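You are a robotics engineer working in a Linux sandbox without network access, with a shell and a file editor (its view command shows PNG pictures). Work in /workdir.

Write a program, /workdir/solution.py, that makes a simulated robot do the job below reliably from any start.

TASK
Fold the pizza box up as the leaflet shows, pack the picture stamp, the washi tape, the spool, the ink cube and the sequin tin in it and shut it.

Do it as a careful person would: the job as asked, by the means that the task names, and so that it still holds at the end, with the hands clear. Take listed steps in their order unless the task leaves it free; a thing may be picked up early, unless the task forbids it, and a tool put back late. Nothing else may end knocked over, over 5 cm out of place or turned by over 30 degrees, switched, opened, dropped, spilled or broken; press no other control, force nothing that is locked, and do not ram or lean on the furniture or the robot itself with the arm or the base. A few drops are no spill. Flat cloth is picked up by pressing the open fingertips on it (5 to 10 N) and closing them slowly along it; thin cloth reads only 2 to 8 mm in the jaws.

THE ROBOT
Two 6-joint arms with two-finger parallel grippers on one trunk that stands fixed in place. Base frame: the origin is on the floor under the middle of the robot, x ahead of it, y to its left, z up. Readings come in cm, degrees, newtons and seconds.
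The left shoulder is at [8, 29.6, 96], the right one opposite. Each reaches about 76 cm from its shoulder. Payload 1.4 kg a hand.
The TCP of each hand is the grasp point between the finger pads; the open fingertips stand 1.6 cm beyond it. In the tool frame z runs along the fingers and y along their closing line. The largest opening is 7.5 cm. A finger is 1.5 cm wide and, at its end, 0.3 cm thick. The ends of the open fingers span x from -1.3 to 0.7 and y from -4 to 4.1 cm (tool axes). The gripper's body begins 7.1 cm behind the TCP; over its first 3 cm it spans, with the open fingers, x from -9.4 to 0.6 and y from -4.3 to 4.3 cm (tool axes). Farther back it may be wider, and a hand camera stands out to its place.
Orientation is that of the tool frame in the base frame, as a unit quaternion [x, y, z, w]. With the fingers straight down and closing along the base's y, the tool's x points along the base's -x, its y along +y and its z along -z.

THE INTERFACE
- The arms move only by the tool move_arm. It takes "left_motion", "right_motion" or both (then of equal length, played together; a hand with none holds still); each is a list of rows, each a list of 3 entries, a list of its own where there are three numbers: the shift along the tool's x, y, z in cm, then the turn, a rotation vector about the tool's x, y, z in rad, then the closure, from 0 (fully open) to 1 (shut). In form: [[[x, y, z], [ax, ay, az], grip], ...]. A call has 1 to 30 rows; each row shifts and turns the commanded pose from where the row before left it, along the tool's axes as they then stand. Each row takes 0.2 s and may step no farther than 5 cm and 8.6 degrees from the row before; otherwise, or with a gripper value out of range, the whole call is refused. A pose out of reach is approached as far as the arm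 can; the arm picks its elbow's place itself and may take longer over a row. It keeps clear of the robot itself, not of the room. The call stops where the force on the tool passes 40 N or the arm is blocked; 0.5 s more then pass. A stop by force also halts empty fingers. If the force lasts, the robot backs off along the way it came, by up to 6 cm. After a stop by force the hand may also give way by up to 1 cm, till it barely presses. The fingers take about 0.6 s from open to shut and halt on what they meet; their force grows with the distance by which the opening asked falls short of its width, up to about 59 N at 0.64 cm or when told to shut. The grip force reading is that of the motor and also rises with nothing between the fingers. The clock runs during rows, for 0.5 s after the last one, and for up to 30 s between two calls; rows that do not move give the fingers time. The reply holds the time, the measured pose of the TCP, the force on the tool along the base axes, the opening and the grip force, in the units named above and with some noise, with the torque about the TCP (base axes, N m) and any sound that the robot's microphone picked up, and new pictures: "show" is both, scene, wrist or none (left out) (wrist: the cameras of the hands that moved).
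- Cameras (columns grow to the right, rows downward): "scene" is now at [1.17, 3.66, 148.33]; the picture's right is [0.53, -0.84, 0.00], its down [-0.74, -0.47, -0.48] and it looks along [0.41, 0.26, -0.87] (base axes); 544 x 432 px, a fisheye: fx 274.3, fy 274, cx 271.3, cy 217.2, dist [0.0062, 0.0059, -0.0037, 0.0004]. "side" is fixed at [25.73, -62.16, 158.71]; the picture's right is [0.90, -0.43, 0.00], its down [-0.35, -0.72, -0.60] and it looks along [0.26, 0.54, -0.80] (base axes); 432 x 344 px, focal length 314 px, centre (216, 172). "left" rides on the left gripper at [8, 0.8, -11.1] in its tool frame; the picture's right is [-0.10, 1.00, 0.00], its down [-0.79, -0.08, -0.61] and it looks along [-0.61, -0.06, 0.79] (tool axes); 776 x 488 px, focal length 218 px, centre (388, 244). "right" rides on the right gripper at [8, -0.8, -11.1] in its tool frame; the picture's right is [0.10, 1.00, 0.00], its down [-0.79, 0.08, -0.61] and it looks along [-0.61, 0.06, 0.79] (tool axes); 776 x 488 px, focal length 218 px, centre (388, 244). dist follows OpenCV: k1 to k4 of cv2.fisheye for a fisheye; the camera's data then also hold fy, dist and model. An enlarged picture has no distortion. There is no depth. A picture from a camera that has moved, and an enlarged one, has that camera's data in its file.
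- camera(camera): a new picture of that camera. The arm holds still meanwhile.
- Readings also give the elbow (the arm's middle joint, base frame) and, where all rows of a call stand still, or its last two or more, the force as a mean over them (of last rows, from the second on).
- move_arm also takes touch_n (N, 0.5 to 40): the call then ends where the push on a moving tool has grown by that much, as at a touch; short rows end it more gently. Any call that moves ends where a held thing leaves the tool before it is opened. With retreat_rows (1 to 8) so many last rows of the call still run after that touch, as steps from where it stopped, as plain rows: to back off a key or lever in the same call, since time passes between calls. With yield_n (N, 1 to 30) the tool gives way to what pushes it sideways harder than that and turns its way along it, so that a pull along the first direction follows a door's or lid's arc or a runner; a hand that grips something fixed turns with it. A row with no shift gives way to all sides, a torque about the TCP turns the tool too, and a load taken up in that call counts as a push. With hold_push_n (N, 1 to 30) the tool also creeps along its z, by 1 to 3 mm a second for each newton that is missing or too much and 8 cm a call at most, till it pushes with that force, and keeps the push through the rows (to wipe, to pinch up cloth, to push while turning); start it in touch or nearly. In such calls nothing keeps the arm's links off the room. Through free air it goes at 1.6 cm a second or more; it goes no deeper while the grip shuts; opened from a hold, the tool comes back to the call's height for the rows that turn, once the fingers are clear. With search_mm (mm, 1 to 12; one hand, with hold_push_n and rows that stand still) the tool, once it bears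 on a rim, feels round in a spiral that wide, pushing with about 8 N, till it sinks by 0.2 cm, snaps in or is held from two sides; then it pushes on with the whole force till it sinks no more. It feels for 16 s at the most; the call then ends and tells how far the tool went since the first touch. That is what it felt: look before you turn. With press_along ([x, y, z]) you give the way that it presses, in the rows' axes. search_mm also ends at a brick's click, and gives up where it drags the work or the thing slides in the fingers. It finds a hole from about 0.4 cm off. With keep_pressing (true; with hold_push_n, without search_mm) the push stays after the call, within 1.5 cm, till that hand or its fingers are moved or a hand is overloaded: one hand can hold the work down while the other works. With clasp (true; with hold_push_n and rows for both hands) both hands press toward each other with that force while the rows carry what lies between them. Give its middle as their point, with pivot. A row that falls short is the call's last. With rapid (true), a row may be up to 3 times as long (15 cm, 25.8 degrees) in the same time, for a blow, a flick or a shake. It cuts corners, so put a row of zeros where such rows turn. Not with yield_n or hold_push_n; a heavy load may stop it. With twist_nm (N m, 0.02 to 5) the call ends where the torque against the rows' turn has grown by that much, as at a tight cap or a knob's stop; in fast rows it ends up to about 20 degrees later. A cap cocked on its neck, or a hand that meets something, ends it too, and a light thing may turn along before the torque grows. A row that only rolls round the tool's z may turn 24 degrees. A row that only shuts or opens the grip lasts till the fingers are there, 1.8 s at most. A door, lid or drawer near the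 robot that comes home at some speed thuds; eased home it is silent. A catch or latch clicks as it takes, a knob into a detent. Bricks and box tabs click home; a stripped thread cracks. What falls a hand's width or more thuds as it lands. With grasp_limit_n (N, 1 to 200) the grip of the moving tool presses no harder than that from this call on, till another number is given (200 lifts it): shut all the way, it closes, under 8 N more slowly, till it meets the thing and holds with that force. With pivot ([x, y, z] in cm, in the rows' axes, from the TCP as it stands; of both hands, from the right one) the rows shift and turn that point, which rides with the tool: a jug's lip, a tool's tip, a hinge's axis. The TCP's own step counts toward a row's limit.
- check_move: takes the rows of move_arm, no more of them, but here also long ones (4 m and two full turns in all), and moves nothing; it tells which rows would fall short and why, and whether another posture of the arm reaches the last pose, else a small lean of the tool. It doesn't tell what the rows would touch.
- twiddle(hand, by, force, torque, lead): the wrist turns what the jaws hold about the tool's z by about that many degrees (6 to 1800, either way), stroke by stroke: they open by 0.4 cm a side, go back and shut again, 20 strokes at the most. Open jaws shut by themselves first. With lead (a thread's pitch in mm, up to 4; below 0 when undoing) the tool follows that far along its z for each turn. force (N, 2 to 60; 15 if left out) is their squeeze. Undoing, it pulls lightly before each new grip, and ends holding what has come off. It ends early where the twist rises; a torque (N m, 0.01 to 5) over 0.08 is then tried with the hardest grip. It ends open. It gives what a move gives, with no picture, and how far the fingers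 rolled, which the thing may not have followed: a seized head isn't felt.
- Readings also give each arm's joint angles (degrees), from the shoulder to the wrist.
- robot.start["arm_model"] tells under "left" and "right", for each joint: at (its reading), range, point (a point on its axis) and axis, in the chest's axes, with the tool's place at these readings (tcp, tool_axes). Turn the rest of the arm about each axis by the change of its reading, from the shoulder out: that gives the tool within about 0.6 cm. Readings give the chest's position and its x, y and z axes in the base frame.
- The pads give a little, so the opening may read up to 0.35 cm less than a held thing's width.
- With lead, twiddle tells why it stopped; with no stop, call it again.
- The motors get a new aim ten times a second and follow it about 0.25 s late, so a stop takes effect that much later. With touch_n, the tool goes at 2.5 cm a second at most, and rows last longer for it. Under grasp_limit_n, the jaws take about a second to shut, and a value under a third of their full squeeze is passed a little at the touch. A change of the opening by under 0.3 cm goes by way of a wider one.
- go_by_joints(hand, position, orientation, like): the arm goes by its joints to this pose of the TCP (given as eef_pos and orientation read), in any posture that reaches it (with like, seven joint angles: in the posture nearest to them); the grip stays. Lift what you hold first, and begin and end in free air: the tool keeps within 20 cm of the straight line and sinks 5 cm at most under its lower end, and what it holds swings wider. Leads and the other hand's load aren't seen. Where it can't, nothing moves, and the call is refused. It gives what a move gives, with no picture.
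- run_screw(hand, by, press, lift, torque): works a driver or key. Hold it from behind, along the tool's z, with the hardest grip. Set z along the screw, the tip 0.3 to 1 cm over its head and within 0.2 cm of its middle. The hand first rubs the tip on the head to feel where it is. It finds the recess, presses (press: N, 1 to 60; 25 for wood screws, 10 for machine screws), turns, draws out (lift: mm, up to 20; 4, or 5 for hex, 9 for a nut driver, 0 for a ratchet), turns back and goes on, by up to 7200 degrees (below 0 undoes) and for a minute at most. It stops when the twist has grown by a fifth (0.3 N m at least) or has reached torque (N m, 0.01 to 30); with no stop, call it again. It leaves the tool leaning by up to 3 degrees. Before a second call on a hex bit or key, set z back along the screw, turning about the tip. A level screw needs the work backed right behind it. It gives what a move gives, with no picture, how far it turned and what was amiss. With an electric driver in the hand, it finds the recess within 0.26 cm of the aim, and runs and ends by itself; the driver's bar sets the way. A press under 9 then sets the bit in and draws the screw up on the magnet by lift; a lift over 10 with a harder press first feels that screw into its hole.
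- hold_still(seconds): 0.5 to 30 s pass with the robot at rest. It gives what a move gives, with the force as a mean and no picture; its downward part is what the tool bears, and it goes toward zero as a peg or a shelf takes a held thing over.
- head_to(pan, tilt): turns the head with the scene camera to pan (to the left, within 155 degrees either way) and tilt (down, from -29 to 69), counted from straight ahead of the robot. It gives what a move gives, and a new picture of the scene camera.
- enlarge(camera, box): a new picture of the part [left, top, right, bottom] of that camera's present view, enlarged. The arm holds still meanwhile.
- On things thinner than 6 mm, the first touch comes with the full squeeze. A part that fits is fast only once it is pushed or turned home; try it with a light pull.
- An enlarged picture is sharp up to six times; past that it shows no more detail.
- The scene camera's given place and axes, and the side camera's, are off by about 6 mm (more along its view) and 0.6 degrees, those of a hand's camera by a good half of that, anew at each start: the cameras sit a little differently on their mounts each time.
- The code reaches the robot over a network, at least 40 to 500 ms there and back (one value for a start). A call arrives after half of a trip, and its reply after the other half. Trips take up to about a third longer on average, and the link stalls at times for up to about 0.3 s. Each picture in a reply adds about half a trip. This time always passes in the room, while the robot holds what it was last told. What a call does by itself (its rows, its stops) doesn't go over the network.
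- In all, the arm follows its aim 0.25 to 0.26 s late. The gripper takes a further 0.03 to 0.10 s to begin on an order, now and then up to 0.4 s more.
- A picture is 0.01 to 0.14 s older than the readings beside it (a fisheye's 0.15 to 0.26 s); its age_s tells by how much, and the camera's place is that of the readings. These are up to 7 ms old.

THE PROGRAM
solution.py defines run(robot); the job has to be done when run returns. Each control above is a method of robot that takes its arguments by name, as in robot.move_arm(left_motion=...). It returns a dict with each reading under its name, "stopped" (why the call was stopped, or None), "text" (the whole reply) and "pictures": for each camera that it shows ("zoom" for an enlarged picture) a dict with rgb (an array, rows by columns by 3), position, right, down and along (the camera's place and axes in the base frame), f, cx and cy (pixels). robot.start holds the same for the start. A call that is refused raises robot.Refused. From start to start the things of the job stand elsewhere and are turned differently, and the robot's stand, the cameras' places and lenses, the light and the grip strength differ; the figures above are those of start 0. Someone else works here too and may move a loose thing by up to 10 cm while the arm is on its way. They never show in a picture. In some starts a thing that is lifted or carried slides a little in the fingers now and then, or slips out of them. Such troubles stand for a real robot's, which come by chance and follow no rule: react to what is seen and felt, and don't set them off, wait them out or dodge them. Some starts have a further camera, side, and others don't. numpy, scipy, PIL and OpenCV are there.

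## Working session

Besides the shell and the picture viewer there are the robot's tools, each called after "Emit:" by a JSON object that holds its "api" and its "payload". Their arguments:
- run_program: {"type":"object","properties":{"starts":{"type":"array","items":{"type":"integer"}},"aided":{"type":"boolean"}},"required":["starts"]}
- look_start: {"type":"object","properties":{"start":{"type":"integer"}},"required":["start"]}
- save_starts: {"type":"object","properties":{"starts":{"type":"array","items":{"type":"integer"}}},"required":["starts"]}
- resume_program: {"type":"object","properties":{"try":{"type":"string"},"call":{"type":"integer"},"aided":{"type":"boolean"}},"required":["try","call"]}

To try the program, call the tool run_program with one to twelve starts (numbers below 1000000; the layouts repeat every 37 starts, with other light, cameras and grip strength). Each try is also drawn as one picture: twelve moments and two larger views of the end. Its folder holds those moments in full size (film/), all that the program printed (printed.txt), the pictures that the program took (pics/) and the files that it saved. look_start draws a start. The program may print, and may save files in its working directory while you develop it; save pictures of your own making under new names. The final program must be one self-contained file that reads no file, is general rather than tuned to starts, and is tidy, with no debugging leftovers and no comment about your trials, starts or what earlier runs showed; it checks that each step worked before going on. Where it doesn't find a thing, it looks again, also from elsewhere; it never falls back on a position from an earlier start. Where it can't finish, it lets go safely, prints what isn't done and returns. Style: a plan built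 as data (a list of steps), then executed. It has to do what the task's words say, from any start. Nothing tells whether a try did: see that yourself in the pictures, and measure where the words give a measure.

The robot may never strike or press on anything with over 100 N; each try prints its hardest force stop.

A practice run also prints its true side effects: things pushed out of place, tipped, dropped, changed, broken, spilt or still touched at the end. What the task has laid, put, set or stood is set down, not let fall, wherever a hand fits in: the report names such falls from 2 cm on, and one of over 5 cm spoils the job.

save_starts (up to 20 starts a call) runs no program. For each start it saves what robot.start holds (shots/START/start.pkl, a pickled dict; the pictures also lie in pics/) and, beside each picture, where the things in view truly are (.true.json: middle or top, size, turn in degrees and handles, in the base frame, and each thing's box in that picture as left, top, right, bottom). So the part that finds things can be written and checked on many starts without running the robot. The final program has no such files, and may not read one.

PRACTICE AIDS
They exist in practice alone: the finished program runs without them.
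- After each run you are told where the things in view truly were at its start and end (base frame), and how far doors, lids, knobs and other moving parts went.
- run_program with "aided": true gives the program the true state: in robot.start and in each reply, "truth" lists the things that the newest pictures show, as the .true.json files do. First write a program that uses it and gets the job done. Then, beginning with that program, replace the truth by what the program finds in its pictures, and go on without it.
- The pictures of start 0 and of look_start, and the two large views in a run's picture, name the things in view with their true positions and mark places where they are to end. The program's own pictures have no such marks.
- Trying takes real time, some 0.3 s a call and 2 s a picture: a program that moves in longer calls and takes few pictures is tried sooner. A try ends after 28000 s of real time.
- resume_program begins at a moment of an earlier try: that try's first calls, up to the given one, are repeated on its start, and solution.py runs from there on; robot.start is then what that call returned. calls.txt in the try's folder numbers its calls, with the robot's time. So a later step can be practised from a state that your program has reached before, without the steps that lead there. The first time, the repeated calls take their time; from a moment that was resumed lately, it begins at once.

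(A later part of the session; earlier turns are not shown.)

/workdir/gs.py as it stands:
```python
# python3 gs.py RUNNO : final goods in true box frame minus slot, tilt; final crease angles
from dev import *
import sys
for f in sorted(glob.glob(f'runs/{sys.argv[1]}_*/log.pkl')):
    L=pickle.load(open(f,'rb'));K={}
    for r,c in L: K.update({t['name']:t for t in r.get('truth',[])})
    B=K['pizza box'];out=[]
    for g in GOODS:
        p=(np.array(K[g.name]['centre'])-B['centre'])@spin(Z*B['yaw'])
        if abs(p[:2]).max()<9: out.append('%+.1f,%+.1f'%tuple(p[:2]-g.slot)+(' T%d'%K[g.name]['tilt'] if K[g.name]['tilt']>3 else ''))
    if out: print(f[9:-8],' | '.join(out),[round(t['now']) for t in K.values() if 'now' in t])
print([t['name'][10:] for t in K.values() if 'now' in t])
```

```bash
cd /workdir && cat src/f_fold.py
```

```text
# The tasks of folding.

PAUSE = 5  # rows in a second


def springs_back(angle):
    """Where a crease comes to rest after it was held at this angle."""
    return max(0.0, 0.6 * (angle - 10))


class Task:
    """Tells the ways to do it, makes one attempt, and tells whether it is done."""

    attempts = 4

    def prepare(self, job):
        """Finds what the task has to know besides the box."""

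    def next_ways(self, box):
        """Ways of which one should be within reach too before this task is begun."""

    def approach(self, job, arm, way, rest):
        job.steady(job.other(arm), rest)
        job.go(arm, job.in_room(way.poses[0]))
        job.look(arm)

    def check(self, job, arm, way):
        ways = self.ways(placed(job.box, (0, 0, 0)))
        job.go(arm, job.in_room(next((again for again in ways if again.key == way.key), way).poses[0]))
        job.look(arm)


class Fold(Task):
    """Bends a panel up until it rests at least at the given angle.

    The inner finger holds the card down beside the crease while the outer one lifts the panel's edge,
    a little more in each attempt, and at last lays it over so that it springs back upright.
    """

    attempts = 18
    PRESS = 23

    def __init__(self, name, depth, least, over, stations=(-4, -2, 0, 2, 4), held=9):
        self.name, self.depth, self.least, self.over, self.stations = name, depth, least, over, stations
        self.held, self.lifted_from, self.ease, self.extra = held, None, 0, 0

    def angle(self, box):
        return box[self.name]

    def done(self, job):
        return self.angle(job.box) >= self.least and self.name not in job.spans

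    def check(self, job, arm, way):
        super().check(job, arm, way)
        if self.name in job.spans:
            job.look(arm, views=(0, 45, -45))

    def edge(self, box):
        """How far out and up the panel's edge lies."""
        return self.depth * cos(self.angle(box)), self.depth * sin(self.angle(box))

    def hover(self, box, pinch):
        x, z = self.edge(box)
        return pinch.outer(x + 0.7, max(z + 2, 4))

    def ways(self, box):
        def poses(pinch):
            first = [pinch.outer(self.depth + 0.6, -0.6, -8)] if self.angle(box) < 12 else []
            middle = [pinch.inner(-2, 0, 7), pinch.inner(-3.5, 0, 36, 6)] if self.angle(box) < 48 else []
            last = [] if self.over is None else [pinch.inner(-4.5, 0, 7), pinch.inner(-6, 0, 31, 3)]
            return [self.hover(box, pinch), *first, *middle, *last]
        return pinch_ways(box, self.name, self.stations, poses, (self.name,))

    def attempt(self, job, arm, key):
        self.body, self.arm, self.pinch = job.body, arm, Pinch(job.box, self.name, *key)
        angle = self.angle(job.box)
        self.body.move(arm, self.hover(job.box, self.pinch))
        flat = angle < 5 or self.lifted_from is not None and angle < min(12, self.lifted_from + 2)
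        self.lifted_from, self.extra = None if flat else angle, 0
        try:
            roll, reached = self.bite() if flat else self.lift(*self.edge(job.box))
            self.release(roll)
            job.expect(self.outcome(max(angle, springs_back(reached))))
            self.ease = max(0, self.ease - 1)
        except Stopped:
            self.ease = min(6, self.ease + 3)
            self.body.back_off(arm, WIDEST, 1)
            job.expect(self.outcome(angle + 5))

    def outcome(self, angle):
        return {self.name: angle}

    def move(self, *poses, **options):
        if not self.body.move(self.arm, *poses, **options):
            raise Stopped

    def press(self, inset, roll, width, force=PRESS, squeeze_to=None, draw=0.0):
        """The pose that presses the inner finger on the card, inset from the crease.

        A share of the force draws inward, as far as the arm reaches, or that finger would slide to the crease.
        """
        tip, turn, _ = self.pinch.inner(-inset, 0, roll, width)
        force *= 1 + (self.extra - self.ease) / self.PRESS
        poses = [self.arm.pressing((tip, turn, squeeze_to or width), -force * (Z + share * self.pinch.out),
                                   self.pinch.crease - self.pinch.out * inset) for share in np.linspace(draw, 0, 6)]
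        return next((pose for pose in poses if self.arm.margin(pose) > -6), poses[-1])

    def release(self, roll):
        """Eases off where the inner finger has come to be, so that it does not drag the box."""
        arm = self.arm
        inset = arm.width / 2 * cos(roll) - self.pinch.place(arm.true(arm.tip, arm.turn)[0])[0] - 0.5
        easing = np.linspace((roll, min(WIDEST, arm.width + 0.5), 11), (roll / 2, WIDEST, 3), 4)
        self.move(*(self.press(inset, *stage) for stage in easing), self.pinch.inner(-inset, 1))

    def trim(self, force):
        """Corrects the push by what is felt."""
        self.extra = np.clip(self.extra + 0.65 * (force - self.ease - self.arm.force[2]), -9, 16)

    def roll(self, rolls, inset, height, force, tight):
        """Rolls the hand in stages about the inner fingertip. The jaws follow the edge, a little too tight for it."""
        def span(roll):
            return inset * cos(roll) + self.depth * cos(self.steepness(inset, height, roll))

        arm = self.arm
        for before, after in zip(rolls, rolls[1:]):
            self.trim(force)
            width, asked = arm.width + span(after) - span(before), arm.command[2]
            change = width - tight - asked
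            asked += 0 if -0.12 < change < 0.32 else -0.32 if abs(change) < 0.32 else change
            self.move(self.press(inset + 0.4, after, width, force, asked, np.interp(after, (0, 15), (0.1, 0.33))),
                      swing=1.6, pace=0.4, grasp_limit_n=max(9, 50 * tight - before / 2))

    def steepness(self, inset, height, roll):
        """The angle between the panel and the jaws' line, with its edge this high on the outer finger."""
        return np.degrees(np.arcsin(min(1, (height + inset * sin(roll)) / self.depth)))

    def bite(self):
        """Feels for the table beside the flat panel, butts the outer finger against the edge, squeezes and rolls."""
        arm, pinch, move, depth = self.arm, self.pinch, self.move, self.depth

        def finger():
            return pinch.place(arm.true(arm.tip, arm.turn)[0])[0] + WIDEST / 2 * cos(8)

        move(pinch.outer(depth + 0.6, 1, -8))
        free, aim = arm.force[2], depth - 1.1
        for low in np.arange(0.1, -1.2, -0.2):
            move(pinch.outer(depth + 0.6, low, -8), pace=0.3)
            if arm.force[2] > free + 3:
                break
        move(pinch.outer(aim, low, -8), pace=0.7)
        for _ in range(2):
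            if finger() > depth - 0.15:
                aim -= finger() - depth + 0.5
                move(pinch.outer(aim, low, -8))
        inset = WIDEST - 0.1 - finger()
        move(self.press(inset, -4, WIDEST, 16), swing=2)
        self.trim(16)
        move(self.press(inset, -3, WIDEST, 27), pace=0.2)
        move(*[self.press(inset, -3, WIDEST, 27, 5.9, 0.1)] * PAUSE, grasp_limit_n=18)
        if arm.width < 6.1:
            return 0, 0
        self.roll((-3, 4, 10, 16, 22), inset - (WIDEST - arm.width) / 2 - 0.3, 0.1, 26, 0.4)
        return 22, 32

    def lift(self, x, z):
        """Takes the raised edge at (x, z) on the outer finger and rolls it up, or over once it will slide."""
        arm, pinch, move = self.arm, self.pinch, self.move
        inset = min(self.depth + 0.5, WIDEST - 0.55 - x)
        move(pinch.inner(-inset, 1), pinch.inner(-inset, 0.3), self.press(inset, 0, WIDEST, 14))
        self.trim(14)
        if self.steepness(inset, z, 0) > 48:
            move(self.press(inset, 0, WIDEST), self.press(inset, 12, WIDEST), swing=3, grasp_limit_n=14)
            self.trim(self.PRESS)
            return self.lay_over(inset, 20)
        move(self.press(inset, 0, WIDEST), *[self.press(inset, 0, 6.8, squeeze_to=6.4, draw=0.1)] * PAUSE, grasp_limit_n=12)
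        self.roll((0, 7, 15, 23, 30), inset + arm.width - 6.7, z, self.PRESS, 0.24)
        self.body.wait(3)
        if self.steepness(inset, z, 30) > 52:
            return self.lay_over(inset, 22)
        return 30, 30 + self.steepness(inset, z, 20)

    def lay_over(self, inset, roll):
        """Closes the jaws so that the outer finger lays the panel over, and holds it there while the crease sets."""
        def laying(roll, width):
            return self.press(inset + 0.3, roll, width + 0.4, squeeze_to=width, draw=0.4)

        arm, move = self.arm, self.move
        opening = min(arm.command[2], 6.9)
        move(self.press(inset, roll, arm.width, squeeze_to=opening, draw=0.3), swing=5)
        reached = min(self.over, 111 + np.degrees(np.arcsin(min(1, inset * cos(24) / self.depth))))
        radius = min(2.6, 0.55 * inset)
        width = max(1.3, inset + radius * cos(reached) - 0.3)
        last = min(24, np.degrees(np.arctan2(radius * sin(reached), width)))
        count = int(max(0, opening - width) / 0.5) + 2
        closing = np.linspace((roll, opening), (24, min(width, opening)), count)[1:]
        for part in np.array_split(closing, min(3, count - 1)):
            self.trim(self.PRESS)
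            move(*[laying(r, w) for r, w in part], swing=3, grasp_limit_n=14)
        self.trim(self.PRESS)
        move(*[laying(last, min(width, opening))] * self.held * PAUSE, swing=3)
        if reached == self.over:
            self.held, self.over = min(20, 2 * self.held + 2), self.over + 3
        return last, reached


ON_LID = [(x, y) for x in (-4, 0, 4) for y in (18, 27)]
ON_FRONT = [(x, -15.8) for x in (-4, 0, 4)]
ON_CORNERS = [(x, -18) for x in (-5.8, 5.8)]


class PressSide(Task):
    """Presses a raised side far over by its edge, so that it springs back to upright and no farther."""

    attempts = 4

    def __init__(self, name):
        self.name, self.force = name, 20

    def done(self, job):
        return job.box[self.name] >= 86

    @staticmethod
    def on_arc(pinch, angle, radius=4.2):
        return pinch.outer(radius * cos(angle) + CARD / 2, radius * sin(angle), pinch.roll, 3.5)

    def ways(self, box):
        def poses(pinch):
            return [pinch.outer(3, 8, pinch.roll), *(self.on_arc(pinch, angle) for angle in (55, 150, 175))]
        ways = pinch_ways(box, self.name, (-3, 0, 3), poses, (self.name,), rolls=(0, 18))
        swept = [{self.name: angle} for angle in range(60, 170, 20)]
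        return steadied(ways, presses(box, ON_LID + ON_FRONT, changes=swept))

    def attempt(self, job, arm, key):
        body, pinch, start = job.body, Pinch(job.box, self.name, *key), job.box[self.name] - 18
        beside = self.on_arc(pinch, start)
        if not (body.move(arm, (beside[0] + 3 * Z, *beside[1:]), beside, pace=1.5, grasp_limit_n=200)
                and body.move(arm, *(self.on_arc(pinch, angle) for angle in np.linspace(start, 125, 7)), pace=0.8)):
            body.back_off(arm, 3.5)
            return job.expect({self.name: job.box[self.name]})
        body.bear_down(arm, [self.on_arc(pinch, angle) for angle in range(142, 166, 3)], -self.force * (Z + 0.35 * pinch.out))
        body.wait(10)
        body.move(arm, *(self.on_arc(pinch, angle) for angle in np.linspace(150, 72, 7)), pace=0.8)
        job.expect({self.name: 88, **{ear: job.box[ear] for ear in CREASES if PANELS[ear][0] == self.name}})
        self.force += 2


class TurnEar(Task):
    """Holds an ear from above and twists it in past the square, while the other hand steadies the box.

    An ear that is in already is held near its end, so that the finger leaves room to twist it farther.
    """

    attempts = 5

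    def __init__(self, name, least, over):
        self.name, self.least, self.over = name, least, over
        self.side, self.at, self.out, _ = PANELS[name]

    def done(self, job):
        return job.box[self.name] > self.least

    def sweep(self, box):
        return max(box[self.name], 6), self.over if box[self.name] > 66 else 138

    def grip(self, box, flip, angle, rise=0.0, width=0.0):
        turned = box.but({self.name: angle, self.side: 90})
        radius, z = (4.7, 3.0) if box[self.name] > 66 else (4.3 if flip else 2.6, 2.4)
        x, y = np.sign(self.at[0]) * (8.15 + z + rise), self.at[1] + self.out[1] * radius
        yaw = heading(turned.way(*self.out, self.name)) + 180 * flip
        return turned.point(x, y, CARD / 2, self.name), hand_turn(yaw), width

    def astride(self, box, flip, rise):
        """The open hand at the ear as it stands, turned for the start of the sweep."""
        return self.grip(box, flip, box[self.name], rise)[0], self.grip(box, flip, self.sweep(box)[0])[1], 4.4

    def ways(self, box):
        angles = np.linspace(*self.sweep(box), 5)
        ways = [Way(flip, [self.astride(box, flip, 5), *(self.grip(box, flip, angle) for angle in angles)], 2 * flip)
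                for flip in (0, 1)]
        swept = [{self.name: angle} for angle in angles]
        return steadied(ways, presses(box, ON_LID + ON_FRONT, changes=swept) + presses(box, ON_CORNERS, 2, (34, 43), swept))

    def attempt(self, job, arm, flip):
        box, move = job.box, job.body.move
        start, over = self.sweep(box)
        rest = springs_back(over)
        angles = [*np.arange(start, over, 8), *[over] * 4 * PAUSE, *np.linspace(over, rest, 9)]
        if (move(arm, self.astride(box, flip, 5), self.astride(box, flip, 0), self.grip(box, flip, start, 0, 4),
                 self.grip(box, flip, start), pace=1.5, grasp_limit_n=200)
                and move(arm, *(self.grip(box, flip, angle) for angle in angles), swing=8.4)):
            move(arm, *(self.grip(box, flip, rest, *how) for how in ((0, 0), (0, 2.5), (5, 2.5))))
        else:
            job.body.back_off(arm, 3.5)
        job.expect({self.name: rest})


FRONT_PARTS = ("front", "top", "inner")


class LiftEdge(Fold):
    """Bends the inner wall up a little, at the two creases of the wall's top."""

    def __init__(self):
        super().__init__("inner", 4.93, 6, None, (-2, 0, 2))

    def angle(self, box):
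        return box["top"] + box["inner"]

    def outcome(self, angle):
        return {"top": angle / 4, "inner": angle / 4}


class RaiseFront(Task):
    """Lifts the edge of the inner wall, slips a finger under it and swings the whole front up against the ears."""

    name = "front wall"
    attempts = 15

    def __init__(self):
        self.lift, self.lifts_due, self.lowest = LiftEdge(), 2, 0.1

    def done(self, job):
        return job.box["front"] > 38

    @staticmethod
    def on_arc(pinch, angle, radius):
        roll = np.interp(angle, (0, 30, 65, 92), (-40, -14, -8, pinch.roll))
        return pinch.outer(radius * cos(angle), radius * sin(angle) - CARD, roll, 3.5)

    def next_ways(self, box):
        def poses(pinch):
            x, z = pinch.place(box.point(0, -19.35, 0, "inner"))
            return [pinch.outer(x + 1, z + 4, -30),
                    *(self.on_arc(pinch, angle, radius) for angle, radius in ((0, 11.7), (65, 9.4), (95, 9.4)))]
        ways = pinch_ways(box, "front", (-4, 0, 4), poses, FRONT_PARTS, rolls=(-8, -28))
        return steadied(ways, presses(box, ON_LID))

    def ways(self, box):
        return self.lift.ways(box) if self.lifts_due else self.next_ways(box)

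    def attempt(self, job, arm, key):
        if self.lifts_due:
            self.lift.attempt(job, arm, key)
        else:
            self.swing(job, arm, key)

    def check(self, job, arm, way):
        super().check(job, arm, way)
        self.lifts_due = (self.lifts_due - 1) % 3 if job.box.point(0, -19.35, 0, "inner")[2] < TABLE + 1.3 else 0

    def swing(self, job, arm, key):
        box, move, pinch = job.box, job.body.move, Pinch(job.box, "front", *key)
        x, z = pinch.place(box.point(0, -19.35, 0, "inner"))
        low = max(self.lowest, z - 2.2)
        if not move(arm, *(pinch.outer(*at, -40, 3.5) for at in ((x + 1, z + 2), (x + 1, low), (x - 1.3, low))), pace=0.7):
            self.lowest += 0.25
            move(arm, pinch.outer(x + 1.5, z + 2, -35, 3.5))
            return job.expect({})
        first, radius = heading((x - 1.3, low + CARD)), np.hypot(x, z) - 1.4
        angles = [*np.linspace(first, 97, 24)[1:], *[97] * 6 * PAUSE, *np.linspace(97, 50, 8)]
        move(arm, *(self.on_arc(pinch, angle, radius) for angle in angles))
        move(arm, self.on_arc(pinch, 42, 11), self.on_arc(pinch, 52, 14))
        job.expect({"front": 45, "top": box["top"], "inner": box["inner"]})


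class RollIn(Task):
    """Rolls the inner wall down over the ears, and presses its tabs into their slots without letting it go.

    For that the fingers pinch the double wall near one end, and the hand tips back till its body bears on the ridge.
    """

    name = "inner wall"
    attempts = 6
    TIPPED = -23

    def __init__(self):
        self.stayed = 0

    def done(self, job):
        return job.body.clicks > 0 or self.stayed > 2

    @staticmethod
    def fold(box):
        return box["top"] + box["inner"]

    def ways(self, box):
        def poses(pinch):
            x, z = pinch.place(box.point(0, -17.8, 0, "inner"))
            return [pinch.middle(0, 13), pinch.inner(x + 1.3, z + 2, -20, 5), pinch.inner(-4, 6, -20, 5),
                    pinch.inner(-1, 1, 0, 1)]
        ways = pinch_ways(box, "front", (-5.6, 5.6), poses, NAMES, (0, 7, 14))
        return steadied([way for way in ways if way.key[0] * way.key[1] < 0], presses(box, ON_LID))

    def attempt(self, job, arm, key):
        box, body, pinch = job.box, job.body, Pinch(job.box, "front", *key)
        if self.fold(box) > 160:
            rolled = body.move(arm, pinch.middle(-0.4, 7, 0, 3), pinch.middle(-0.4, 0.3, 0, 3), pace=1)
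        else:
            rolled = self.roll(body, arm, box, pinch)
        if rolled:
            body.move(arm, *[self.astride(box, key, key[2])] * PAUSE, grasp_limit_n=12)
            job.park(job.other(arm))
            self.draw_near(job, arm, key)
            self.seat(body, arm, job.box, key)
        else:
            body.move(arm, pinch.middle(0, 11, -20))
        job.expect(LOCKED, 1.5, 4)
        if not body.clicks:
            job.expect({"front": 52, "top": 35, "inner": 70})

    def check(self, job, arm, way):
        super().check(job, arm, way)
        self.stayed += self.fold(job.box) > 165

    def roll(self, body, arm, box, pinch):
        """Leads the inner wall round with one finger, and clasps it against the front wall with the other."""
        def on_wall(front, fold, radius, gap=0.0):
            bent = box.but({"front": front, "top": 0.35 * fold, "inner": 0.65 * fold})
            return pinch.place(bent.point(0, -14.44 - radius, -gap, "inner"))

        def pushing(front, fold, radius=3.4, gap=0.0):
            x, z = on_wall(front, fold, radius, gap)
            return pinch.inner(x + 0.3, z, -20, 5.6)

        def raising(front, fold, gap=0.0):
            x, z = on_wall(front, fold, 3.4, gap)
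            span = vec(*pinch.place(box.but({"front": front}).point(0, -12.8, -gap, "front"))) - (x, z)
            return pinch.inner(x, z, heading(span), np.linalg.norm(span))

        def clasping(fold):
            x, z = on_wall(88, fold, 3.6)
            roll = np.interp(fold, (125, 155), (-20, 0))
            return pinch.inner(x, z, roll, (np.interp(fold, (130, 155), (1.0, 0.4)) - x) / cos(roll))

        front, fold = box["front"], self.fold(box)
        if fold < 60:
            body.move(arm, pushing(front, fold, 7, 1), pushing(front, fold, gap=1), pace=1.5, grasp_limit_n=200)
            body.move(arm, *(pushing(*stage) for stage in np.linspace((front, fold), (92, fold + 10), 6)), pace=0.6)
            stages = [pushing(np.interp(f, (45, 80), (92, 84)), f) for f in np.linspace(fold + 10, 132, 10)]
        else:
            body.move(arm, raising(front, fold, 2), raising(front, fold, 0.7), pace=1.5, grasp_limit_n=200)
            stages = [raising(*stage) for stage in (*np.linspace((front, fold - 5), (90, fold - 5), 6), (90, 125))]
        return (body.move(arm, *stages, pace=0.4)
                and body.move(arm, *map(clasping, (140, 150)), pinch.middle(-1.2, 0.3, 0, 3.0), pace=0.4)
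                and all(body.move(arm, *[pinch.middle(CARD / 2 - width / 2, 0.25, 0, width)] * 3)
                        for width in (2.5, 2.0, 1.6, 1.2)))

    @staticmethod
    def astride(box, key, pitch, z=0.5, width=0.0):
        return Pinch(box, "front", *key[:2], pitch, 0).middle(-0.35, z, 0, width)

    def draw_near(self, job, arm, key):
        """Draws the box by the pinched wall to where the hand can tip back."""
        origin, pitches = placed(job.box, (0, 0, 0)), np.linspace(key[2], -14, 7)
        poses = [self.astride(origin, key, pitch) for pitch in (*pitches[:-1], self.TIPPED - 1)]
        places = job.room.drawing(arm, job.box.but(LOCKED), poses)
        job.body.move(arm, *(self.astride(placed(job.box, place), key, pitch) for place, pitch in zip(places, pitches)),
                      pace=1, swing=3)
        job.box = placed(job.box, places[-1])

    def seat(self, body, arm, box, key):
        """Bears down on the ridge. The pinch has to be light, or it would hold the inner wall up."""
        def tipped(z, width=0.0):
            return self.astride(box, key, self.TIPPED, z, width)

        for squeeze in (7, 9, 6):
            body.move(arm, *[self.astride(box, key, -14, width=1.35)] * 3)
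            body.move(arm, *[self.astride(box, key, -14)] * 2 * PAUSE, tipped(0.9), swing=3, grasp_limit_n=squeeze)
            for z in np.arange(0.4, -1.6, -0.3):
                if not body.move(arm, *[tipped(z)] * 2) or body.clicks or arm.force[2] > 32:
                    break
            if body.clicks:
                body.move(arm, *[tipped(z + 0.1, 2.2)] * PAUSE)
                break
        loose = self.astride(box, key, -10, width=2.4)
        body.move(arm, *[loose] * 3, arm.raised(loose, TABLE + 8.5), pace=1.5, swing=4, grasp_limit_n=200)


LOCKED = {name: 90.0 for name in ("front", "top", "inner", "left side", "right side", "left front ear",
                                  "right front ear")}
```

```bash
cd /workdir && cat src/h_lid.py; cat e0.py; cat bs.sh
```

```text
# The lid.


def swung(box, swing):
    """The box with its lid swung up from the table by this angle, shared out as the two creases take it."""
    lid = np.interp(swing, (12, 50, 100, 190), (0, 10, 10, 100))
    return box.but({"back": swing - lid, "lid": lid})


def swing_of(box):
    return box["back"] + box["lid"]


class LiftLid(Task):
    """Lifts the lid and the back wall off the table by a wing, which pivots between the fingertips."""

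    name = "back wall"
    HIGHEST = 54

    def done(self, job):
        return swing_of(job.box) > 8

    def grip(self, box, key, swing, z=0.0, width=0.0):
        hand, flip, pitch = key
        tip = swung(box, swing).point(7.69 if hand == "right" else -7.69, 25, 2.6, "lid")
        return tip + Z * z, Pinch(box, f"{hand} wing", 0, flip, pitch, 0).upright, width

    def ways(self, box):
        ways, now = [], swing_of(box)
        for key in product(("right", "left"), (1, -1), (0, 12, 25, 35)):
            poses = [self.grip(box, key, now, 6, WIDEST), *(self.grip(box, key, s) for s in (now, 30, self.HIGHEST))]
            if not clashes(raised_edges(swung(box, self.HIGHEST), f"{key[0]} wing"), poses[-1]):
                ways.append(Way(key, poses, 0.1 * key[2]))
        return steadied(ways, clamps(box, (0, 22, 36)))

    def attempt(self, job, arm, key):
        box, body, now, rest = job.box, job.body, swing_of(job.box), 20
        body.move(arm, self.grip(box, key, now, 4, 3), self.grip(box, key, now, 0, 3), grasp_limit_n=200)
        body.move(arm, *[self.grip(box, key, now)] * 8, grasp_limit_n=9)
        body.move(arm, *(self.grip(box, key, swing) for swing in np.linspace(now, self.HIGHEST, 7)), pace=0.8)
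        body.wait(8)
        body.move(arm, *(self.grip(box, key, swing) for swing in np.linspace(self.HIGHEST, rest, 6)), pace=1)
        body.move(arm, *[self.grip(box, key, rest, 0, 2.5)] * 4, self.grip(box, key, rest, 6, 2.5))
        job.expect({"back": rest - 4, "lid": 0})


class ShutLid(Task):
    """Slips the fingers under the lid's end and swings it over, while the other hand holds the front wall.

    Then one finger keeps the lid down and the other backs the box, and the hand at the front tucks the flap in.
    """

    name = "lid"

    def done(self, job):
        return swing_of(job.box) > 168 and job.box["flap"] > 80

    @staticmethod
    def reaching(box, pinch):
        """The poses that bring the fingers behind the lid, wherever it rests."""
        if swing_of(box) > 55:
            x, z = pinch.place(box.point(0, 26.5, 0, "lid"))
            return [pinch.middle(x + gap, z + gap, -42, 0) for gap in (5, 2, 0.5)]
        x, z = pinch.place(box.point(0, 30.07, 0, "lid"))
        return [pinch.middle(*at, -42, 0) for at in ((x + 2.5, z + 6), (x + 2, max(0.3, z - 6)), (x - 1.5, max(0.3, z - 6)))]

    @staticmethod
    def behind(box, pinch, swing):
        """The pose that has pushed the lid this far."""
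        if swing < 62:
            x, z = pinch.place(swung(box, swing).point(0, 30.07, 0, "lid"))
            return pinch.middle(x - 3.5 * cos(62) + 0.3, z - 3.5 * sin(62), -42, 0)
        return pinch.middle(*pinch.place(swung(box, swing).point(0, 26.5, -0.2, "lid")), -42, 0)

    @staticmethod
    def rise(swing):
        """How far above the hinge the rear hand's finger meets the lid."""
        return -5.8 * sin(swing) / cos(swing)

    @staticmethod
    def backing(pinch, rise, gap=-0.6):
        """The pose with one fingertip on the lid and the other behind the back wall."""
        return pinch.outer(CARD / 2 + gap, 0.5 + rise, -37)

    @staticmethod
    def tucking(box, pinch, swing, flap, gap=0.0):
        x, z = pinch.place(swung(box, swing).but({"flap": flap}).point(0, 32.5, -0.3 - gap, "flap"))
        return pinch.middle(x, z, -35, 0)

    @staticmethod
    def stopping(pinch):
        return pinch.outer(0.15, 4.1, -45, 2.3)

    @staticmethod
    def watching(pinch):
        return pinch.middle(7, 12, -35, WIDEST)

    def ways(self, box):
        def poses(pinch):
            return [*self.reaching(box, pinch)[:2], *(self.behind(box, pinch, swing) for swing in (60, 90)),
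                    *(self.backing(pinch, rise) for rise in (11, 0))]

        rests = []
        for rest in clamps(box, (0, 22, 36)):
            if rest.key[:2] == ("front", 0):
                pinch = Pinch(box, *rest.key)
                rests.append(rest._replace(poses=[*rest.poses, self.stopping(pinch), self.watching(pinch),
                                                  self.tucking(box, pinch, 171, 105)]))
        return steadied(pinch_ways(box, "back", (0,), poses, NAMES), rests, 5)

    def attempt(self, job, arm, key):
        helper, rest = job.other(arm), job.resting[1]
        try:
            self.tuck(job, arm, helper, rest, *self.swing_over(job, arm, key, helper, rest))
        except Stopped:
            job.expect({"back": 20, "lid": 0}, 3, 6)
        tip, turn = arm.true(arm.tip, arm.turn)
        away = Pinch(job.box, "back", *key).out
        job.body.move(arm, *((tip + up * Z + out * away, turn, WIDEST) for up, out in ((1.5, 1), (5, 13))), pace=1)
        job.body.move(helper, self.watching(Pinch(job.box, *rest)), pace=1)
        job.expect({"back": 55, "lid": 55})
        job.expect({"back": 88, "lid": 90, "flap": 90})

    @staticmethod
    def confirm(job, helper, swing, **others):
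        """The lid's swing as the front hand sees it."""
        job.expect({"back": 88, "lid": swing - 88, **others})
        if not job.look(helper, views=[None]) or abs(swing_of(job.box) - swing) > 16:
            raise Stopped
        return swing_of(job.box)

    def swing_over(self, job, arm, key, helper, rest):
        """Brings the lid down to ajar. Tells the rear hand's crease and rise."""
        box, move = job.box, job.body.move
        back, front = Pinch(box, "back", *key), Pinch(box, *rest)
        swings = np.linspace(swing_of(box) + 5, max(90, swing_of(box)), 9)
        move(arm, *self.reaching(box, back)[1:], *(self.behind(box, back, swing) for swing in swings), pace=0.9)
        job.resting = None
        move(helper, *(front.outer(0.15, *pose) for pose in ((3.2, 0, 1.3), (3.6, -4, 3.4), (4.1, -32, 3.4))),
             self.stopping(front), pace=0.4)
        move(arm, *(self.backing(back, *at) for at in ((11, 0.5), (6, 1.4), (3.6, 1.4), (3.4, 0.5))), pace=0.6)
        rise = 3.4 + 0.85 * (self.rise(150) - self.rise(self.confirm(job, helper, 143)))
        move(arm, self.backing(back, rise, 0.5), self.backing(back, rise, -1), pace=0.4)
        return back, rise

    def tuck(self, job, arm, helper, rest, back, rise):
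        """Pushes the flap in till its edge is seen to clear the front wall, and draws it down behind that."""
        body, front = job.body, Pinch(job.box, *rest)
        body.move(helper, front.outer(4.5, 4.5, -45, 2.3), front.middle(4.5, 10, -35, 0))
        swing = self.confirm(job, helper, 155)
        box, front, sunk = job.box, Pinch(job.box, *rest), self.rise(swing) - rise
        body.move(helper, self.tucking(box, front, swing, box["flap"], 2))
        body.move(helper, *(self.tucking(box, front, swing, flap) for flap in np.linspace(box["flap"], 106, 5)), pace=0.5)
        tip, turn, _ = self.tucking(box, front, 159, 110)
        body.move_both({arm: [self.backing(back, self.rise(157) - sunk)], helper: [(tip, turn, 0)]}, pace=0.4)
        for _ in range(5):
            self.confirm(job, helper, 160, flap=98)
            x, z = Pinch(job.box, *rest).place(job.box.point(0, 34.25, 0, "flap"))
            if x < -1.1:
                break
            tip = tip - front.out * min(1, 0.9 * (x + 1.5)) + Z * np.clip(6 - z, -1, 1)
            body.move(helper, (tip, turn, 0), pace=0.3)
        else:
            raise Stopped
        tip = tip - Z * (z - 4)
        body.move_both({arm: [self.backing(back, self.rise(167) - sunk)], helper: [(tip, turn, 0)]}, pace=0.4)
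        for rise in self.rise(168) - sunk - np.arange(0, 1.5, 0.25):
            if not body.move(arm, self.backing(back, rise)) or arm.force[2] > 8:
                break
        tip = tip + 2.5 * front.out + 0.3 * Z
        body.move_both({arm: [self.backing(back, rise - 0.3)], helper: [(tip, turn, 0)]}, pace=0.5)
        body.move(helper, front.middle(2, 9, -35, 0))
        self.confirm(job, helper, 172, flap=95)
        if job.box["flap"] < 80:
            raise Stopped
        body.move(helper, front.middle(-2.8, 9.5, -35, 0), *[front.middle(-2.8, 5.1, -35, 0)] * 8 * PAUSE, pace=0.7)

    def check(self, job, arm, way):
        job.look(job.other(arm))


class PressRidge(Task):
    """Presses on the front wall, so that its tabs end at the bottom of their slots."""

    name = "front wall"

    def __init__(self):
        self.pressed = False

    def done(self, job):
        if swing_of(job.box) < 155:
            raise Trouble("the lid has sprung open again")
        return self.pressed

    @staticmethod
    def over(box, key, z):
        yaw, lean = key
        return box.point(0, -8.4, z + 0.4 * sin(lean)), hand_turn(box["yaw"] + yaw, lean, box["yaw"] + yaw), WIDEST

    def ways(self, box):
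        return [Way(key, [self.over(box, key, z) for z in (12, 5, 0.8)], 0.2 * key[1]) for key in product((90, -90), (0, 12))]

    def attempt(self, job, arm, key):
        box, body = job.box, job.body
        body.move(arm, self.over(box, key, 8), self.over(box, key, 5.9), pace=1)
        body.bear_down(arm, [self.over(box, key, z) for z in np.arange(5.7, 3.3, -0.3)], -20 * Z)
        body.wait(10)
        body.move(arm, self.over(box, key, 7), pace=0.5)
        self.pressed = True
LOG=[];DATA=[];PICS=[];CALLS=[0];LAST={}
import builtins,traceback
def print(*a):
    with open('out.txt','a') as f: builtins.print(*a,file=f)
_note=Body.note
def note(s,r):
    _note(s,r);LOG.append(({k:v for k,v in r.items() if k!='pictures'},{a.name:a.command for a in s.arms}))
    if r['stopped'] or 'out of reach' in r['text']: print('  !!',len(LOG),str(r['stopped'])[:60],[l[:80] for l in r['text'].split('\n') if 'out of reach' in l])
    if r.get('heard'): print('  ))',len(LOG),str(r['heard'])[:60])
Body.note=note
def flush():
    pickle.dump(LOG,open('log.pkl','wb'));pickle.dump(DATA,open('data.pkl','wb'));pickle.dump(PICS,open('pics.pkl','wb'))
def jpg(pic): return dict(pic,rgb=cv2.imencode('.jpg',pic['rgb'],[1,97])[1])
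def short(s): return s.replace('right ','R').replace('left ','L').replace('front e','fe').replace('back e','be')
def known(T): return {TN.get(n,n):t['now'] for t in T if 'now' in t for n in [t['name'].replace('pizza box','').strip()]}
_glance=Job.glance
def glance(job,arm):
    d=dict(expected=dict(job.box),spans=dict(job.spans),drift=job.drift,tip=arm.tip,turn=arm.turn,before=arm.error,errors=list(arm.errors[-20:]),arm=arm.name,call=len(LOG),width=arm.width,joints=arm.joints,room=dict(vars(job.room),barred=set()),
           mounts={a.name:a.mount for a in job.body.arms},both={a.name:a.error for a in job.body.arms},resting=job.resting and (job.resting[0].name,*job.resting[1:]),commands={a.name:a.command for a in job.body.arms},clicks=job.body.clicks,goods=dict(job.goods))
    out=box,e,m=_glance(job,arm);r=job.robot.last;T=r.get('truth',[]);K=known(T)
    DATA.append(dict(d,pic=jpg(arm.view(r['pictures'][arm.name])),box=dict(box),error=e,truth=T,match=m,n=CALLS[0]))
    ch=[k for k in box if abs(wrap(box[k]-LAST.get(k,0)))>(.9 if k in('x','y') else 3)]
    LAST.update({k:box[k] for k in ch})
    bad=[f'{k} {box[k]:.0f}!={K[k]:.0f}' for k in K if abs(box[k]-K[k])>6]
    if ch or bad or m.get('all',0)<.65: print(f" L{len(DATA)-1} c{CALLS[0]}/{len(LOG)} t{job.body.reply['clock']:.0f} {arm.name[0]} m{m.get('all',0):.1f}",short(' '.join([f'{k} {box[k]:.0f}' for k in ch]+bad)))
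    return out
Job.glance=glance
_sb=Job.shift_box
def sb(job,arm,way,goal):
    print('shift',arm.name,way.key,place_of(job.box).round(0),goal.round(0));_sb(job,arm,way,goal)
Job.shift_box=sb
class Counted:
    def __init__(s,r): s.r=r;s.start=r.start;s.Refused=r.Refused;patch(r)
    def __getattr__(s,n):
        def call(**k):
            CALLS[0]+=1;s.last=r=getattr(s.r,n)(**k)
            if n in('head_to','enlarge') or n=='camera' and KEEP[0]: PICS.append(dict(n=CALLS[0],call=n,args=k,truth=r.get('truth'),pic=jpg(list(r['pictures'].values())[0])))
            return r
        return call
KEEP=[0]
_spot=Pack.spot
def spot(s,pic,near,reach):
    f=_spot(s,pic,near,reach);T={t['name']:t for t in s.job.robot.last.get('truth',[])}
    PICS.append(dict(n=CALLS[0],call='spot',good=s.name,near=near,reach=reach,found=f,truth=T,pic=jpg(pic)))
    print(' spot',CALLS[0],s.name,f and f[0].round(1),f and s.name in T and (f[0]-T[s.name]['centre'])[:2].round(1));return f
Pack.spot=spot
def resumed(robot,d):
    job=Job(robot);job.box=Box(d['box']);job.room=Room(0,0,0);vars(job.room).update(d['room']);job.drift=(.3,.3,1);job.body.clicks=d['clicks'];job.goods=d['goods']
    for a in job.body.arms: a.mount=np.array(d['mounts'][a.name]);a.error=np.array(d['both'][a.name]);a.errors=[a.error]*3;a.command=tuple(map(np.array,d['commands'][a.name]))
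    if d['resting']: job.resting=(getattr(job.body,d['resting'][0]),d['resting'][1],tuple(map(np.array,d['resting'][2])))
    CALLS[0]=d['n'];return job
def steps(job,first,last=99):
    plan=make_plan()
    for t in plan[7][1]: t.job=job
    for i in range(first,min(last,len(plan))):
        job.work(plan[i][1],[t for _,l in plan[i+1:i+2] for t in l]);print('done',plan[i][0])
_run=run
def run(robot):
    try: main(Counted(robot))
    except Trouble as t: print('TROUBLE',t)
    except Exception: print(traceback.format_exc()[-900:])
    finally: flush()
for R in runs/$1_*; do echo ${R#runs/} $(grep -c done: $R/out.txt) stops $(grep -c '!!' $R/out.txt) $(grep -o ' t[0-9]* ' $R/out.txt|tail -1) $(grep -E "^stopped|Error|TROUBLE" $R/out.txt|cut -c1-90); done; python3 gs.py $1
```

```bash
cd /workdir && cat src/c_fit.py | head -190; cat gs.py; cat sim.py
```

```text
# Fitting the box's edges to pictures.


class Sight:
    """A picture made ready for fitting: where it shows card, where the dark robot, and where any edge."""

    def __init__(self, pic, box, room=None):
        self.pic = pic
        self.logs = np.log(cv2.GaussianBlur(pic["rgb"].astype(np.float32), (0, 0), 0.7) + 10)
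        warmth, light = self.logs[..., 0] - self.logs[..., 2], self.logs[..., 1]
        on_card = (self.outline(box, pic) > 0) & (warmth > 0.3)
        card, lit = (np.median(warmth[on_card]), np.percentile(light[on_card], 80)) if on_card.any() else (0.55, 5)
        self.brown = np.clip((warmth - card + 0.27) / 0.12, -1, 1)
        dark = ((self.brown < 0) & (light < lit - 0.65)).astype(np.uint8)
        self.free = 1 - cv2.dilate(cv2.erode(dark, np.ones((7, 7))), np.ones((13, 13))).astype(np.float32)
        self.gain = self.brown * self.free
        if room:
            rows, columns = np.indices(warmth.shape)[..., None]
            rays = ray(pic, columns, rows)
            points = pic["position"] + rays * (TABLE - pic["position"][2]) / np.minimum(rays[..., 2:], -1e-3)
            self.gain[~room.bare(points) & (self.gain > 0)] = 0

    @staticmethod
    def outline(box, camera):
        """The pixels that the box covers."""
        mask = np.zeros(camera["rgb"].shape[:2], np.uint8)
        points = box.carry(np.vstack([MARK_AT + Z * CARD / 2, MARK_AT - Z * CARD / 2]), np.tile(MARK_PANEL, 2))
        uv = (project(camera, points) * 4).round().astype(np.int32)
        ahead = np.where((points - camera["position"]) @ camera["along"] > 1, np.tile(MARK_PANEL, 2), -1)
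        for panel in set(ahead) - {-1}:
            cv2.fillConvexPoly(mask, cv2.convexHull(uv[ahead == panel]), 1, shift=2)
        return mask

    def marks(self, box, camera):
        """The edge marks in view: flat place, panel, normal in the picture, weight, and whether card lies beyond."""
        eye, middle = camera["position"], box.carry(MARK_AT, MARK_PANEL)
        face, cut = (((box.carry(MARK_AT + way, MARK_PANEL) - middle) * (eye - middle)).sum(1) for way in (Z, MARK_OUT))
        bend = np.array([0.0] + [box[name] for name in CREASES])[np.maximum(MARK_PANEL, MARK_BEYOND)]
        border, rim = np.sign(face)[:, None] * CARD / 2, MARK_BEYOND < 0
        mitre = np.where(rim, 0, np.tan(np.radians(bend.clip(-90, 90) / 2)))[:, None] * MARK_OUT
        near, far = rim | (abs(bend) > 25), rim & (cut > 0)
        flat = np.vstack([(MARK_AT + border * (Z - mitre))[near], (MARK_AT - border * Z)[far]])
        out, panel = (np.concatenate([column[near], column[far]]) for column in (MARK_OUT, MARK_PANEL))
        points = box.carry(flat, panel)
        uv, ahead, inward = (project(camera, box.carry(flat + way, panel))
                             for way in (0, 0.1 * np.cross(Z, out), -0.1 * out))
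        normal = unit((ahead - uv)[:, ::-1] * (1, -1))
        normal *= np.sign(((uv - inward) * normal).sum(1))[:, None]
        others = np.arange(len(NAMES)) != panel[:, None]
        hidden = ((box.crossings(eye, points, 0.05) < -0.3) & others).any(1)
        beside = points + 0.2 * (normal[:, :1] * camera["right"] + normal[:, 1:] * camera["down"])
        on_card = (~np.isnan(box.crossings(eye, beside, 0.1)) & others).any(1)
        on_card[:near.sum()] |= far[near]
        keep = ~hidden & ((points - eye) @ camera["along"] > 2) & (sample(self.free, uv[None])[0] > 0.99)
        crowd = np.exp(-((uv[keep, None] - uv[keep]) ** 2).sum(-1) / 60).sum(1)
        return flat[keep], panel[keep], normal[keep], 1 / crowd, on_card[keep]

    def profiles(self, uv, normal, on_card, reach):
        """For each mark and each step along its normal, how much the picture looks like its edge (0 to 1)."""
        steps = np.arange(-reach - 3, reach + 4.0)[:, None]
        lines = [uv[:, None] + steps * normal[:, None] + k * normal[:, None, ::-1] * (1, -1) for k in (-3, -1, 1, 3)]
        logs = np.array([sample(self.logs, line) for line in lines])
        brown, free = (np.mean([sample(image, line) for line in lines], 0) for image in (self.brown, self.free))
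        contrast = abs(logs[:, :, 4:-2] - logs[:, :, 2:-4]).max(-1).mean(0)
        edge = contrast ** 3 / (contrast ** 3 + 0.11 ** 3) * (0.75 + 0.25 * np.minimum(1, 2 * contrast))
        before, after = (brown[:, :-6] + brown[:, 1:-5]) / 2, (brown[:, 5:-1] + brown[:, 6:]) / 2
        suits = np.where(on_card[:, None], 0.45 + 0.3 * np.maximum(before, after), 0.5 + 0.3 * before - 0.2 * after)
        return edge * suits * (free[:, 3:-3] > 0.99)

    def evidence(self, box, camera):
        """How well the picture bears the box out: card and edges where it has them count for it, else against."""
        flat, panel, normal, weight, on_card = self.marks(box, camera)
        if len(flat) < 12:
            return -50.0, {}
        found = self.profiles(project(camera, box.carry(flat, panel)), normal, on_card, 2).max(1)
        match = {NAMES[i]: np.average(found[panel == i] > 0.3, weights=weight[panel == i]) for i in set(panel)}
        match["all"] = np.average(found > 0.3, weights=weight)
        return 2.5 * weight @ (found - 0.33) + self.gain[self.outline(box, camera) > 0].sum() / 120, match


class Fit:
    """The box and the camera's error that explain a picture best, starting from what was known with its doubts."""

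    def __init__(self, sight, box, about, error, doubt, loose):
        self.sight, self.base, self.about, self.names = sight, box, about, list(loose)
        self.known = np.r_[error, [box[name] for name in loose]]
        self.doubt = np.maximum(np.r_[doubt, list(loose.values())], 1e-3)
        self.values = self.known.copy()
        self.chance = np.random.default_rng(0)

    def state(self, values):
        return self.base.but(dict(zip(self.names, values[6:]))), shifted(self.sight.pic, self.about, values[:6])

    def surprise(self, values):
        return np.minimum(5 * np.log1p(((values - self.known) / self.doubt) ** 2 / 9), 45 / self.doubt).sum(-1)

    def worth(self, values):
        return self.sight.evidence(*self.state(values))[0] - self.surprise(values)

    def settle(self, values, spread, without=(), silhouette=False):
        """Lets many guesses, spread around the values, slide onto the nearest edges, and returns the best."""
        marks = self.sight.marks(*self.state(values))
        skipped = np.isin(marks[1], hanging_on(without)) | marks[4] & silhouette
        flat, panel, normal, weight, on_card = (column[~skipped] for column in marks)
        if len(flat) < 12:
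            return values

        def pixels(guess):
            box, camera = self.state(guess)
            return project(camera, box.carry(flat, panel))

        uv, reach = pixels(values), 60 if spread > 0.5 else 16
        slope = np.array([((pixels(values + 0.01 * e) - uv) * normal).sum(1) / 0.01 for e in np.eye(len(values))])
        profiles = self.sight.profiles(uv, normal, on_card, reach).astype(np.float32)
        peaks = profiles * (profiles >= cv2.dilate(profiles, np.ones((1, 3))))
        steps, rows = np.arange(-reach, reach + 1), np.arange(len(uv))
        pairs = (slope[:, None] * slope).reshape(-1, len(uv))
        guesses = values + spread * self.doubt * self.chance.normal(size=(1500 if spread > 0.5 else 30, len(values)))
        guesses[0] = values
        for width, count in ((6, 80), (4, 40), (2.5, 12), (1.7, 1)):
            scores = peaks[:, None] * np.exp(-0.5 * ((steps[:, None] - steps) / width) ** 2, dtype=np.float32)
            nearest = scores.argmax(2)
            for move in range(4):
                offsets = (guesses - values) @ slope
                peak = nearest[rows, (offsets + reach + 0.5).clip(0, 2 * reach).astype(int)]
                gaps = steps[peak] - offsets
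                pull = weight * peaks[rows, peak] * np.exp(-0.5 * (gaps / width) ** 2)
                if move == 0:
                    best = np.argsort(self.surprise(guesses) - 2.5 * pull.sum(1))[:count]
                    guesses, gaps, pull = guesses[best], gaps[best], pull[best]
                pull *= 2.5 / width ** 2
                matrix = (pull @ pairs.T).reshape(-1, len(values), len(values)) + np.diag(self.doubt ** -2)
                drift = (pull * gaps) @ slope.T - (guesses - self.known) / self.doubt ** 2
                guesses = guesses + np.linalg.solve(matrix, drift[..., None])[..., 0]
        return guesses[0]

    def scan(self, values, name, low, high):
        """The values with that angle of one crease which is worth most. The inner wall bends along with the top."""
        way = np.r_[np.zeros(6), [key == name or (name, key) == ("top", "inner") for key in self.names]]
        angles = np.arange(low, high, {"back": 1.2, "lid": 1.5, "front": 2.5, "top": 2.0}.get(name, 3.5))
        return max([values, *(np.where(way, angle, values) for angle in angles)], key=self.worth)

    def roam(self, shift, swivel):
        """Seeks a box that may have moved far, and goes on from the likeliest place."""
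        def covered(guess):
            return self.sight.gain[self.sight.outline(*self.state(guess)) > 0].sum()

        spread = np.r_[np.zeros(6), [{"x": shift, "y": shift, "yaw": swivel}.get(key, 0) for key in self.names]]
        guesses = [self.known] * 6
        for narrow in (1.0, 0.5, 0.25):
            more = np.repeat(guesses, 25, 0)
            guesses = sorted([*guesses, *(more + narrow * spread * self.chance.normal(size=more.shape))], key=covered)[-6:]
        settled = []
        for self.known in guesses:
            settled.append(self.settle(self.settle(self.known, 1.0), 1.0))
        self.values = max(settled, key=lambda guess: self.sight.evidence(*self.state(guess))[0])
        self.known = np.where(spread, self.values, self.known)

    def solve(self, spans):
        """Finds the place first, then each crease that may lie anywhere in a span, then all together.

        While the match is poor it starts again from the box's silhouette alone.
        """
        found = []
        for without, silhouette in ((spans, False), (spans, True), ((), True)):
            values = self.settle(self.values, 1.0, without, silhouette)
            for name in CREASES * (1 + any(PANELS[name][0] in spans for name in spans)):
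                if name in spans:
                    values = self.scan(values, name, *spans[name])
            found.append(self.settle(self.settle(values, 0.3, (), silhouette), 0.1))
            self.values = max(found, key=self.worth)
            box, camera = self.state(self.values)
            match = self.sight.evidence(box, camera)[1]
            if match.get("all", 0) > 0.88:
                break
        return box, self.values[:6], match


# python3 gs.py RUNNO : final goods in true box frame minus slot, tilt; final crease angles
from dev import *
import sys
for f in sorted(glob.glob(f'runs/{sys.argv[1]}_*/log.pkl')):
    L=pickle.load(open(f,'rb'));K={}
    for r,c in L: K.update({t['name']:t for t in r.get('truth',[])})
    B=K['pizza box'];out=[]
    for g in GOODS:
        p=(np.array(K[g.name]['centre'])-B['centre'])@spin(Z*B['yaw'])
        if abs(p[:2]).max()<9: out.append('%+.1f,%+.1f'%tuple(p[:2]-g.slot)+(' T%d'%K[g.name]['tilt'] if K[g.name]['tilt']>3 else ''))
    if out: print(f[9:-8],' | '.join(out),[round(t['now']) for t in K.values() if 'now' in t])
print([t['name'][10:] for t in K.values() if 'now' in t])
from dev import *
import dev,sys
from multiprocessing import Pool
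cv2.setNumThreads(1)
G=vars(dev)
exec(open('src/x_dbg.py').read(),G);exec(open('e0.py').read(),G)
exec('def tboard'+open('e0_old.py').read().split('def tboard')[1].split('def calib')[0])
NEAR=[33,33,28,18,28,38,23,33,23,33,33,18,28,28,23,28,33,33,28,28,18,23,28,33,23,33,28,23,18,28,23,23,23,23,18,18,28]
SV=pickle.load(open('runs/033_start14/survey.pkl','rb'))
class Fake:
    class Refused(Exception): pass
    def __init__(s,n):
        s.start=pickle.load(open(f'shots/{n}/start.pkl','rb'));s.start['truth']=list(truth(n).values())
        s.arms={a:Arm(a,s.start) for a in('left','right')};s.r=dict(s.start,stopped=None,text='');s.clock=0;s.bad=0;s.held=0
    def move_arm(s,**k):
        json.dumps(k);r=s.r=dict(s.r)
        for n,a in s.arms.items():
            rows=k.get(n+'_motion')
            if not rows: continue
            p=np.array(r[n+'_eef_pos']);R=Rotation.from_quat(r[n+'_orientation']).as_matrix();worst=99
            for sh,tu,g in rows:
                assert np.linalg.norm(sh)<=5.0 and np.degrees(np.linalg.norm(tu))<=8.6,(sh,tu)
                p=p+R@sh;R=R@spin(np.degrees(tu));j,m=a.solve(p+R@TIP,R)
                if m<worst: worst=m;w=(p.round(0),j.round(0))
            if worst<-14 and V: print('   margin',n,worst.round(0),*w)
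            s.bad+=worst<-14
            r[n+'_eef_pos']=p;r[n+'_orientation']=Rotation.from_matrix(R).as_quat();r[n+'_width']=max(7.5*(1-g),s.held,6.9*(k.get('grasp_limit_n')==18))
            if m>-50: r[n+'_joint angles']=np.insert(j,2,0)
        s.clock+=.2*len(rows or [0]*len(k.get('left_motion',[])))+.8
        return r
    def hold_still(s,seconds): return s.r
    def camera(s,camera): return dict(s.r,pictures={camera:s.start['pictures'][camera]})
    def head_to(s,**k): json.dumps(k);return dict(s.r,pictures={'scene':SV['scene']})
    def enlarge(s,**k): json.dumps(k);return dict(s.r,pictures={'zoom':SV['zoom']})
SMOKE=sys.argv[1:]==['smoke']
def look(job,arm,views=0): job.robot.r.clock+=.5;job.spans={};return True
_look=Job.look;Job.look=look
_seat=RollIn.seat
def seat(s,body,*a): body.clicks=2;_seat(s,body,*a)
RollIn.seat=seat
_at=Pack.attempt
def at(s,job,arm,key):
    if V: print(s.name,arm.name,key)
    job.robot.r.held=s.width(key[0]);_at(s,job,arm,key);job.robot.r.held=0
Pack.attempt=at
V=len(sys.argv)==2;G['print']=print
Body.note=G['_note']
def one(n):
    out=[];t=time.time();T=truth(n)
    if not V: G['print']=lambda *a:out.append(' '.join(map(str,a)))
    def survey(job):
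        job.box=truebox(n);job.room=Room(NEAR[n]+.5,NEAR[n]+35.5,tboard(T))
        for a in job.body.arms: a.mount=np.zeros(3)
    def spot(s,*a):
        b=s.job.room.board;q,dy={'picture stamp':((-3.4,0),6),'washi tape':((-3.7,9.2),0),'spool':((3.8,4.5),0),'ink cube':((3.9,-5),-9),'sequin tin':((-3.4,-9.3),0)}[s.name]
        return s.job.goods.setdefault(s.name,(spin(Z*b[2])@vec(*q,0)+vec(*b[:2],BOARD_TOP),b[2]+dy))
    Job.survey=survey;Pack.spot=spot
    f=Fake(n);G['_run'](G['Counted'](f))
    print(n,f'cpu {time.time()-t:.0f} clock {f.clock:.0f} bad {f.bad}',''.join('|' if o[:4]=='done' else o[6]+('p' if 'press' in o else 'c') if o[:5]=='shift' else '' if o[:4]=='room' else ' '+o[11:50] for o in out),flush=True)
if SMOKE:
    G['find_mount']=lambda *a:np.zeros(3)
    job=Job(G['Counted'](Fake(14)));job.survey()
    for g in GOODS: Pack(g).prepare(job)
    job.body.right.read(job.robot.start);_look(job,job.body.right);_look(job,job.body.right)
elif __name__=='__main__': Pool(2).map(one,list(map(int,sys.argv[1:])) or range(37),1)
```

```bash
cd /workdir && for s in 16 17; do echo == $s; grep -E "spot|stopped|done|!!|\)\)" runs/096_start$s/out.txt | cut -c1-110 | tail -32; done
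```

```text
== 16
 spot 963 spool None None
 spot 965 spool None None
 spot 967 spool None None
 spot 969 spool [58.   7.7 74.8] [2.8 2.3]
 spot 971 spool None None
 spot 974 spool None None
 spot 976 spool None None
 spot 978 spool None None
 spot 980 spool [58.   7.7 74.8] [2.8 2.3]
 spot 982 spool None None
 spot 985 spool None None
 spot 987 spool None None
 spot 989 spool None None
 spot 991 spool [57.9  7.7 74.8] [2.7 2.3]
 spot 993 spool None None
 spot 996 spool [57.9  7.7 74.8] [2.7 2.3]
 spot 998 spool None None
 spot 1001 spool None None
 spot 1003 spool None None
 spot 1005 spool None None
 spot 1007 spool [58.   7.7 74.8] [2.8 2.3]
 spot 1009 spool None None
 spot 1013 spool None None
 spot 1015 spool None None
 spot 1017 spool None None
 spot 1019 spool [58.   7.7 74.8] [2.8 2.3]
 spot 1021 spool None None
 spot 1023 spool None None
 spot 1025 spool None None
 spot 1028 spool None None
 spot 1030 spool [58.   7.7 74.8] [2.8 2.3]
stopped, as the spool did not come right in 7 attempts; not done: pack the goods, raise the back wall, shut th
== 17
 spot 21 ink cube [44.5 21.8 74.8] [-0.7  0.3]
 spot 23 spool [48.1 12.9 74.8] [-0.5  0.4]
 spot 25 washi tape [56.5 11.  74.8] [-0.6  0.3]
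 spot 27 sequin tin None None
 spot 29 sequin tin None None
 spot 31 sequin tin None None
 spot 33 sequin tin None None
 spot 35 sequin tin None None
stopped, as the sequin tin is not to be seen; not done: stand the sides up, crease the sides, turn the ears in
```

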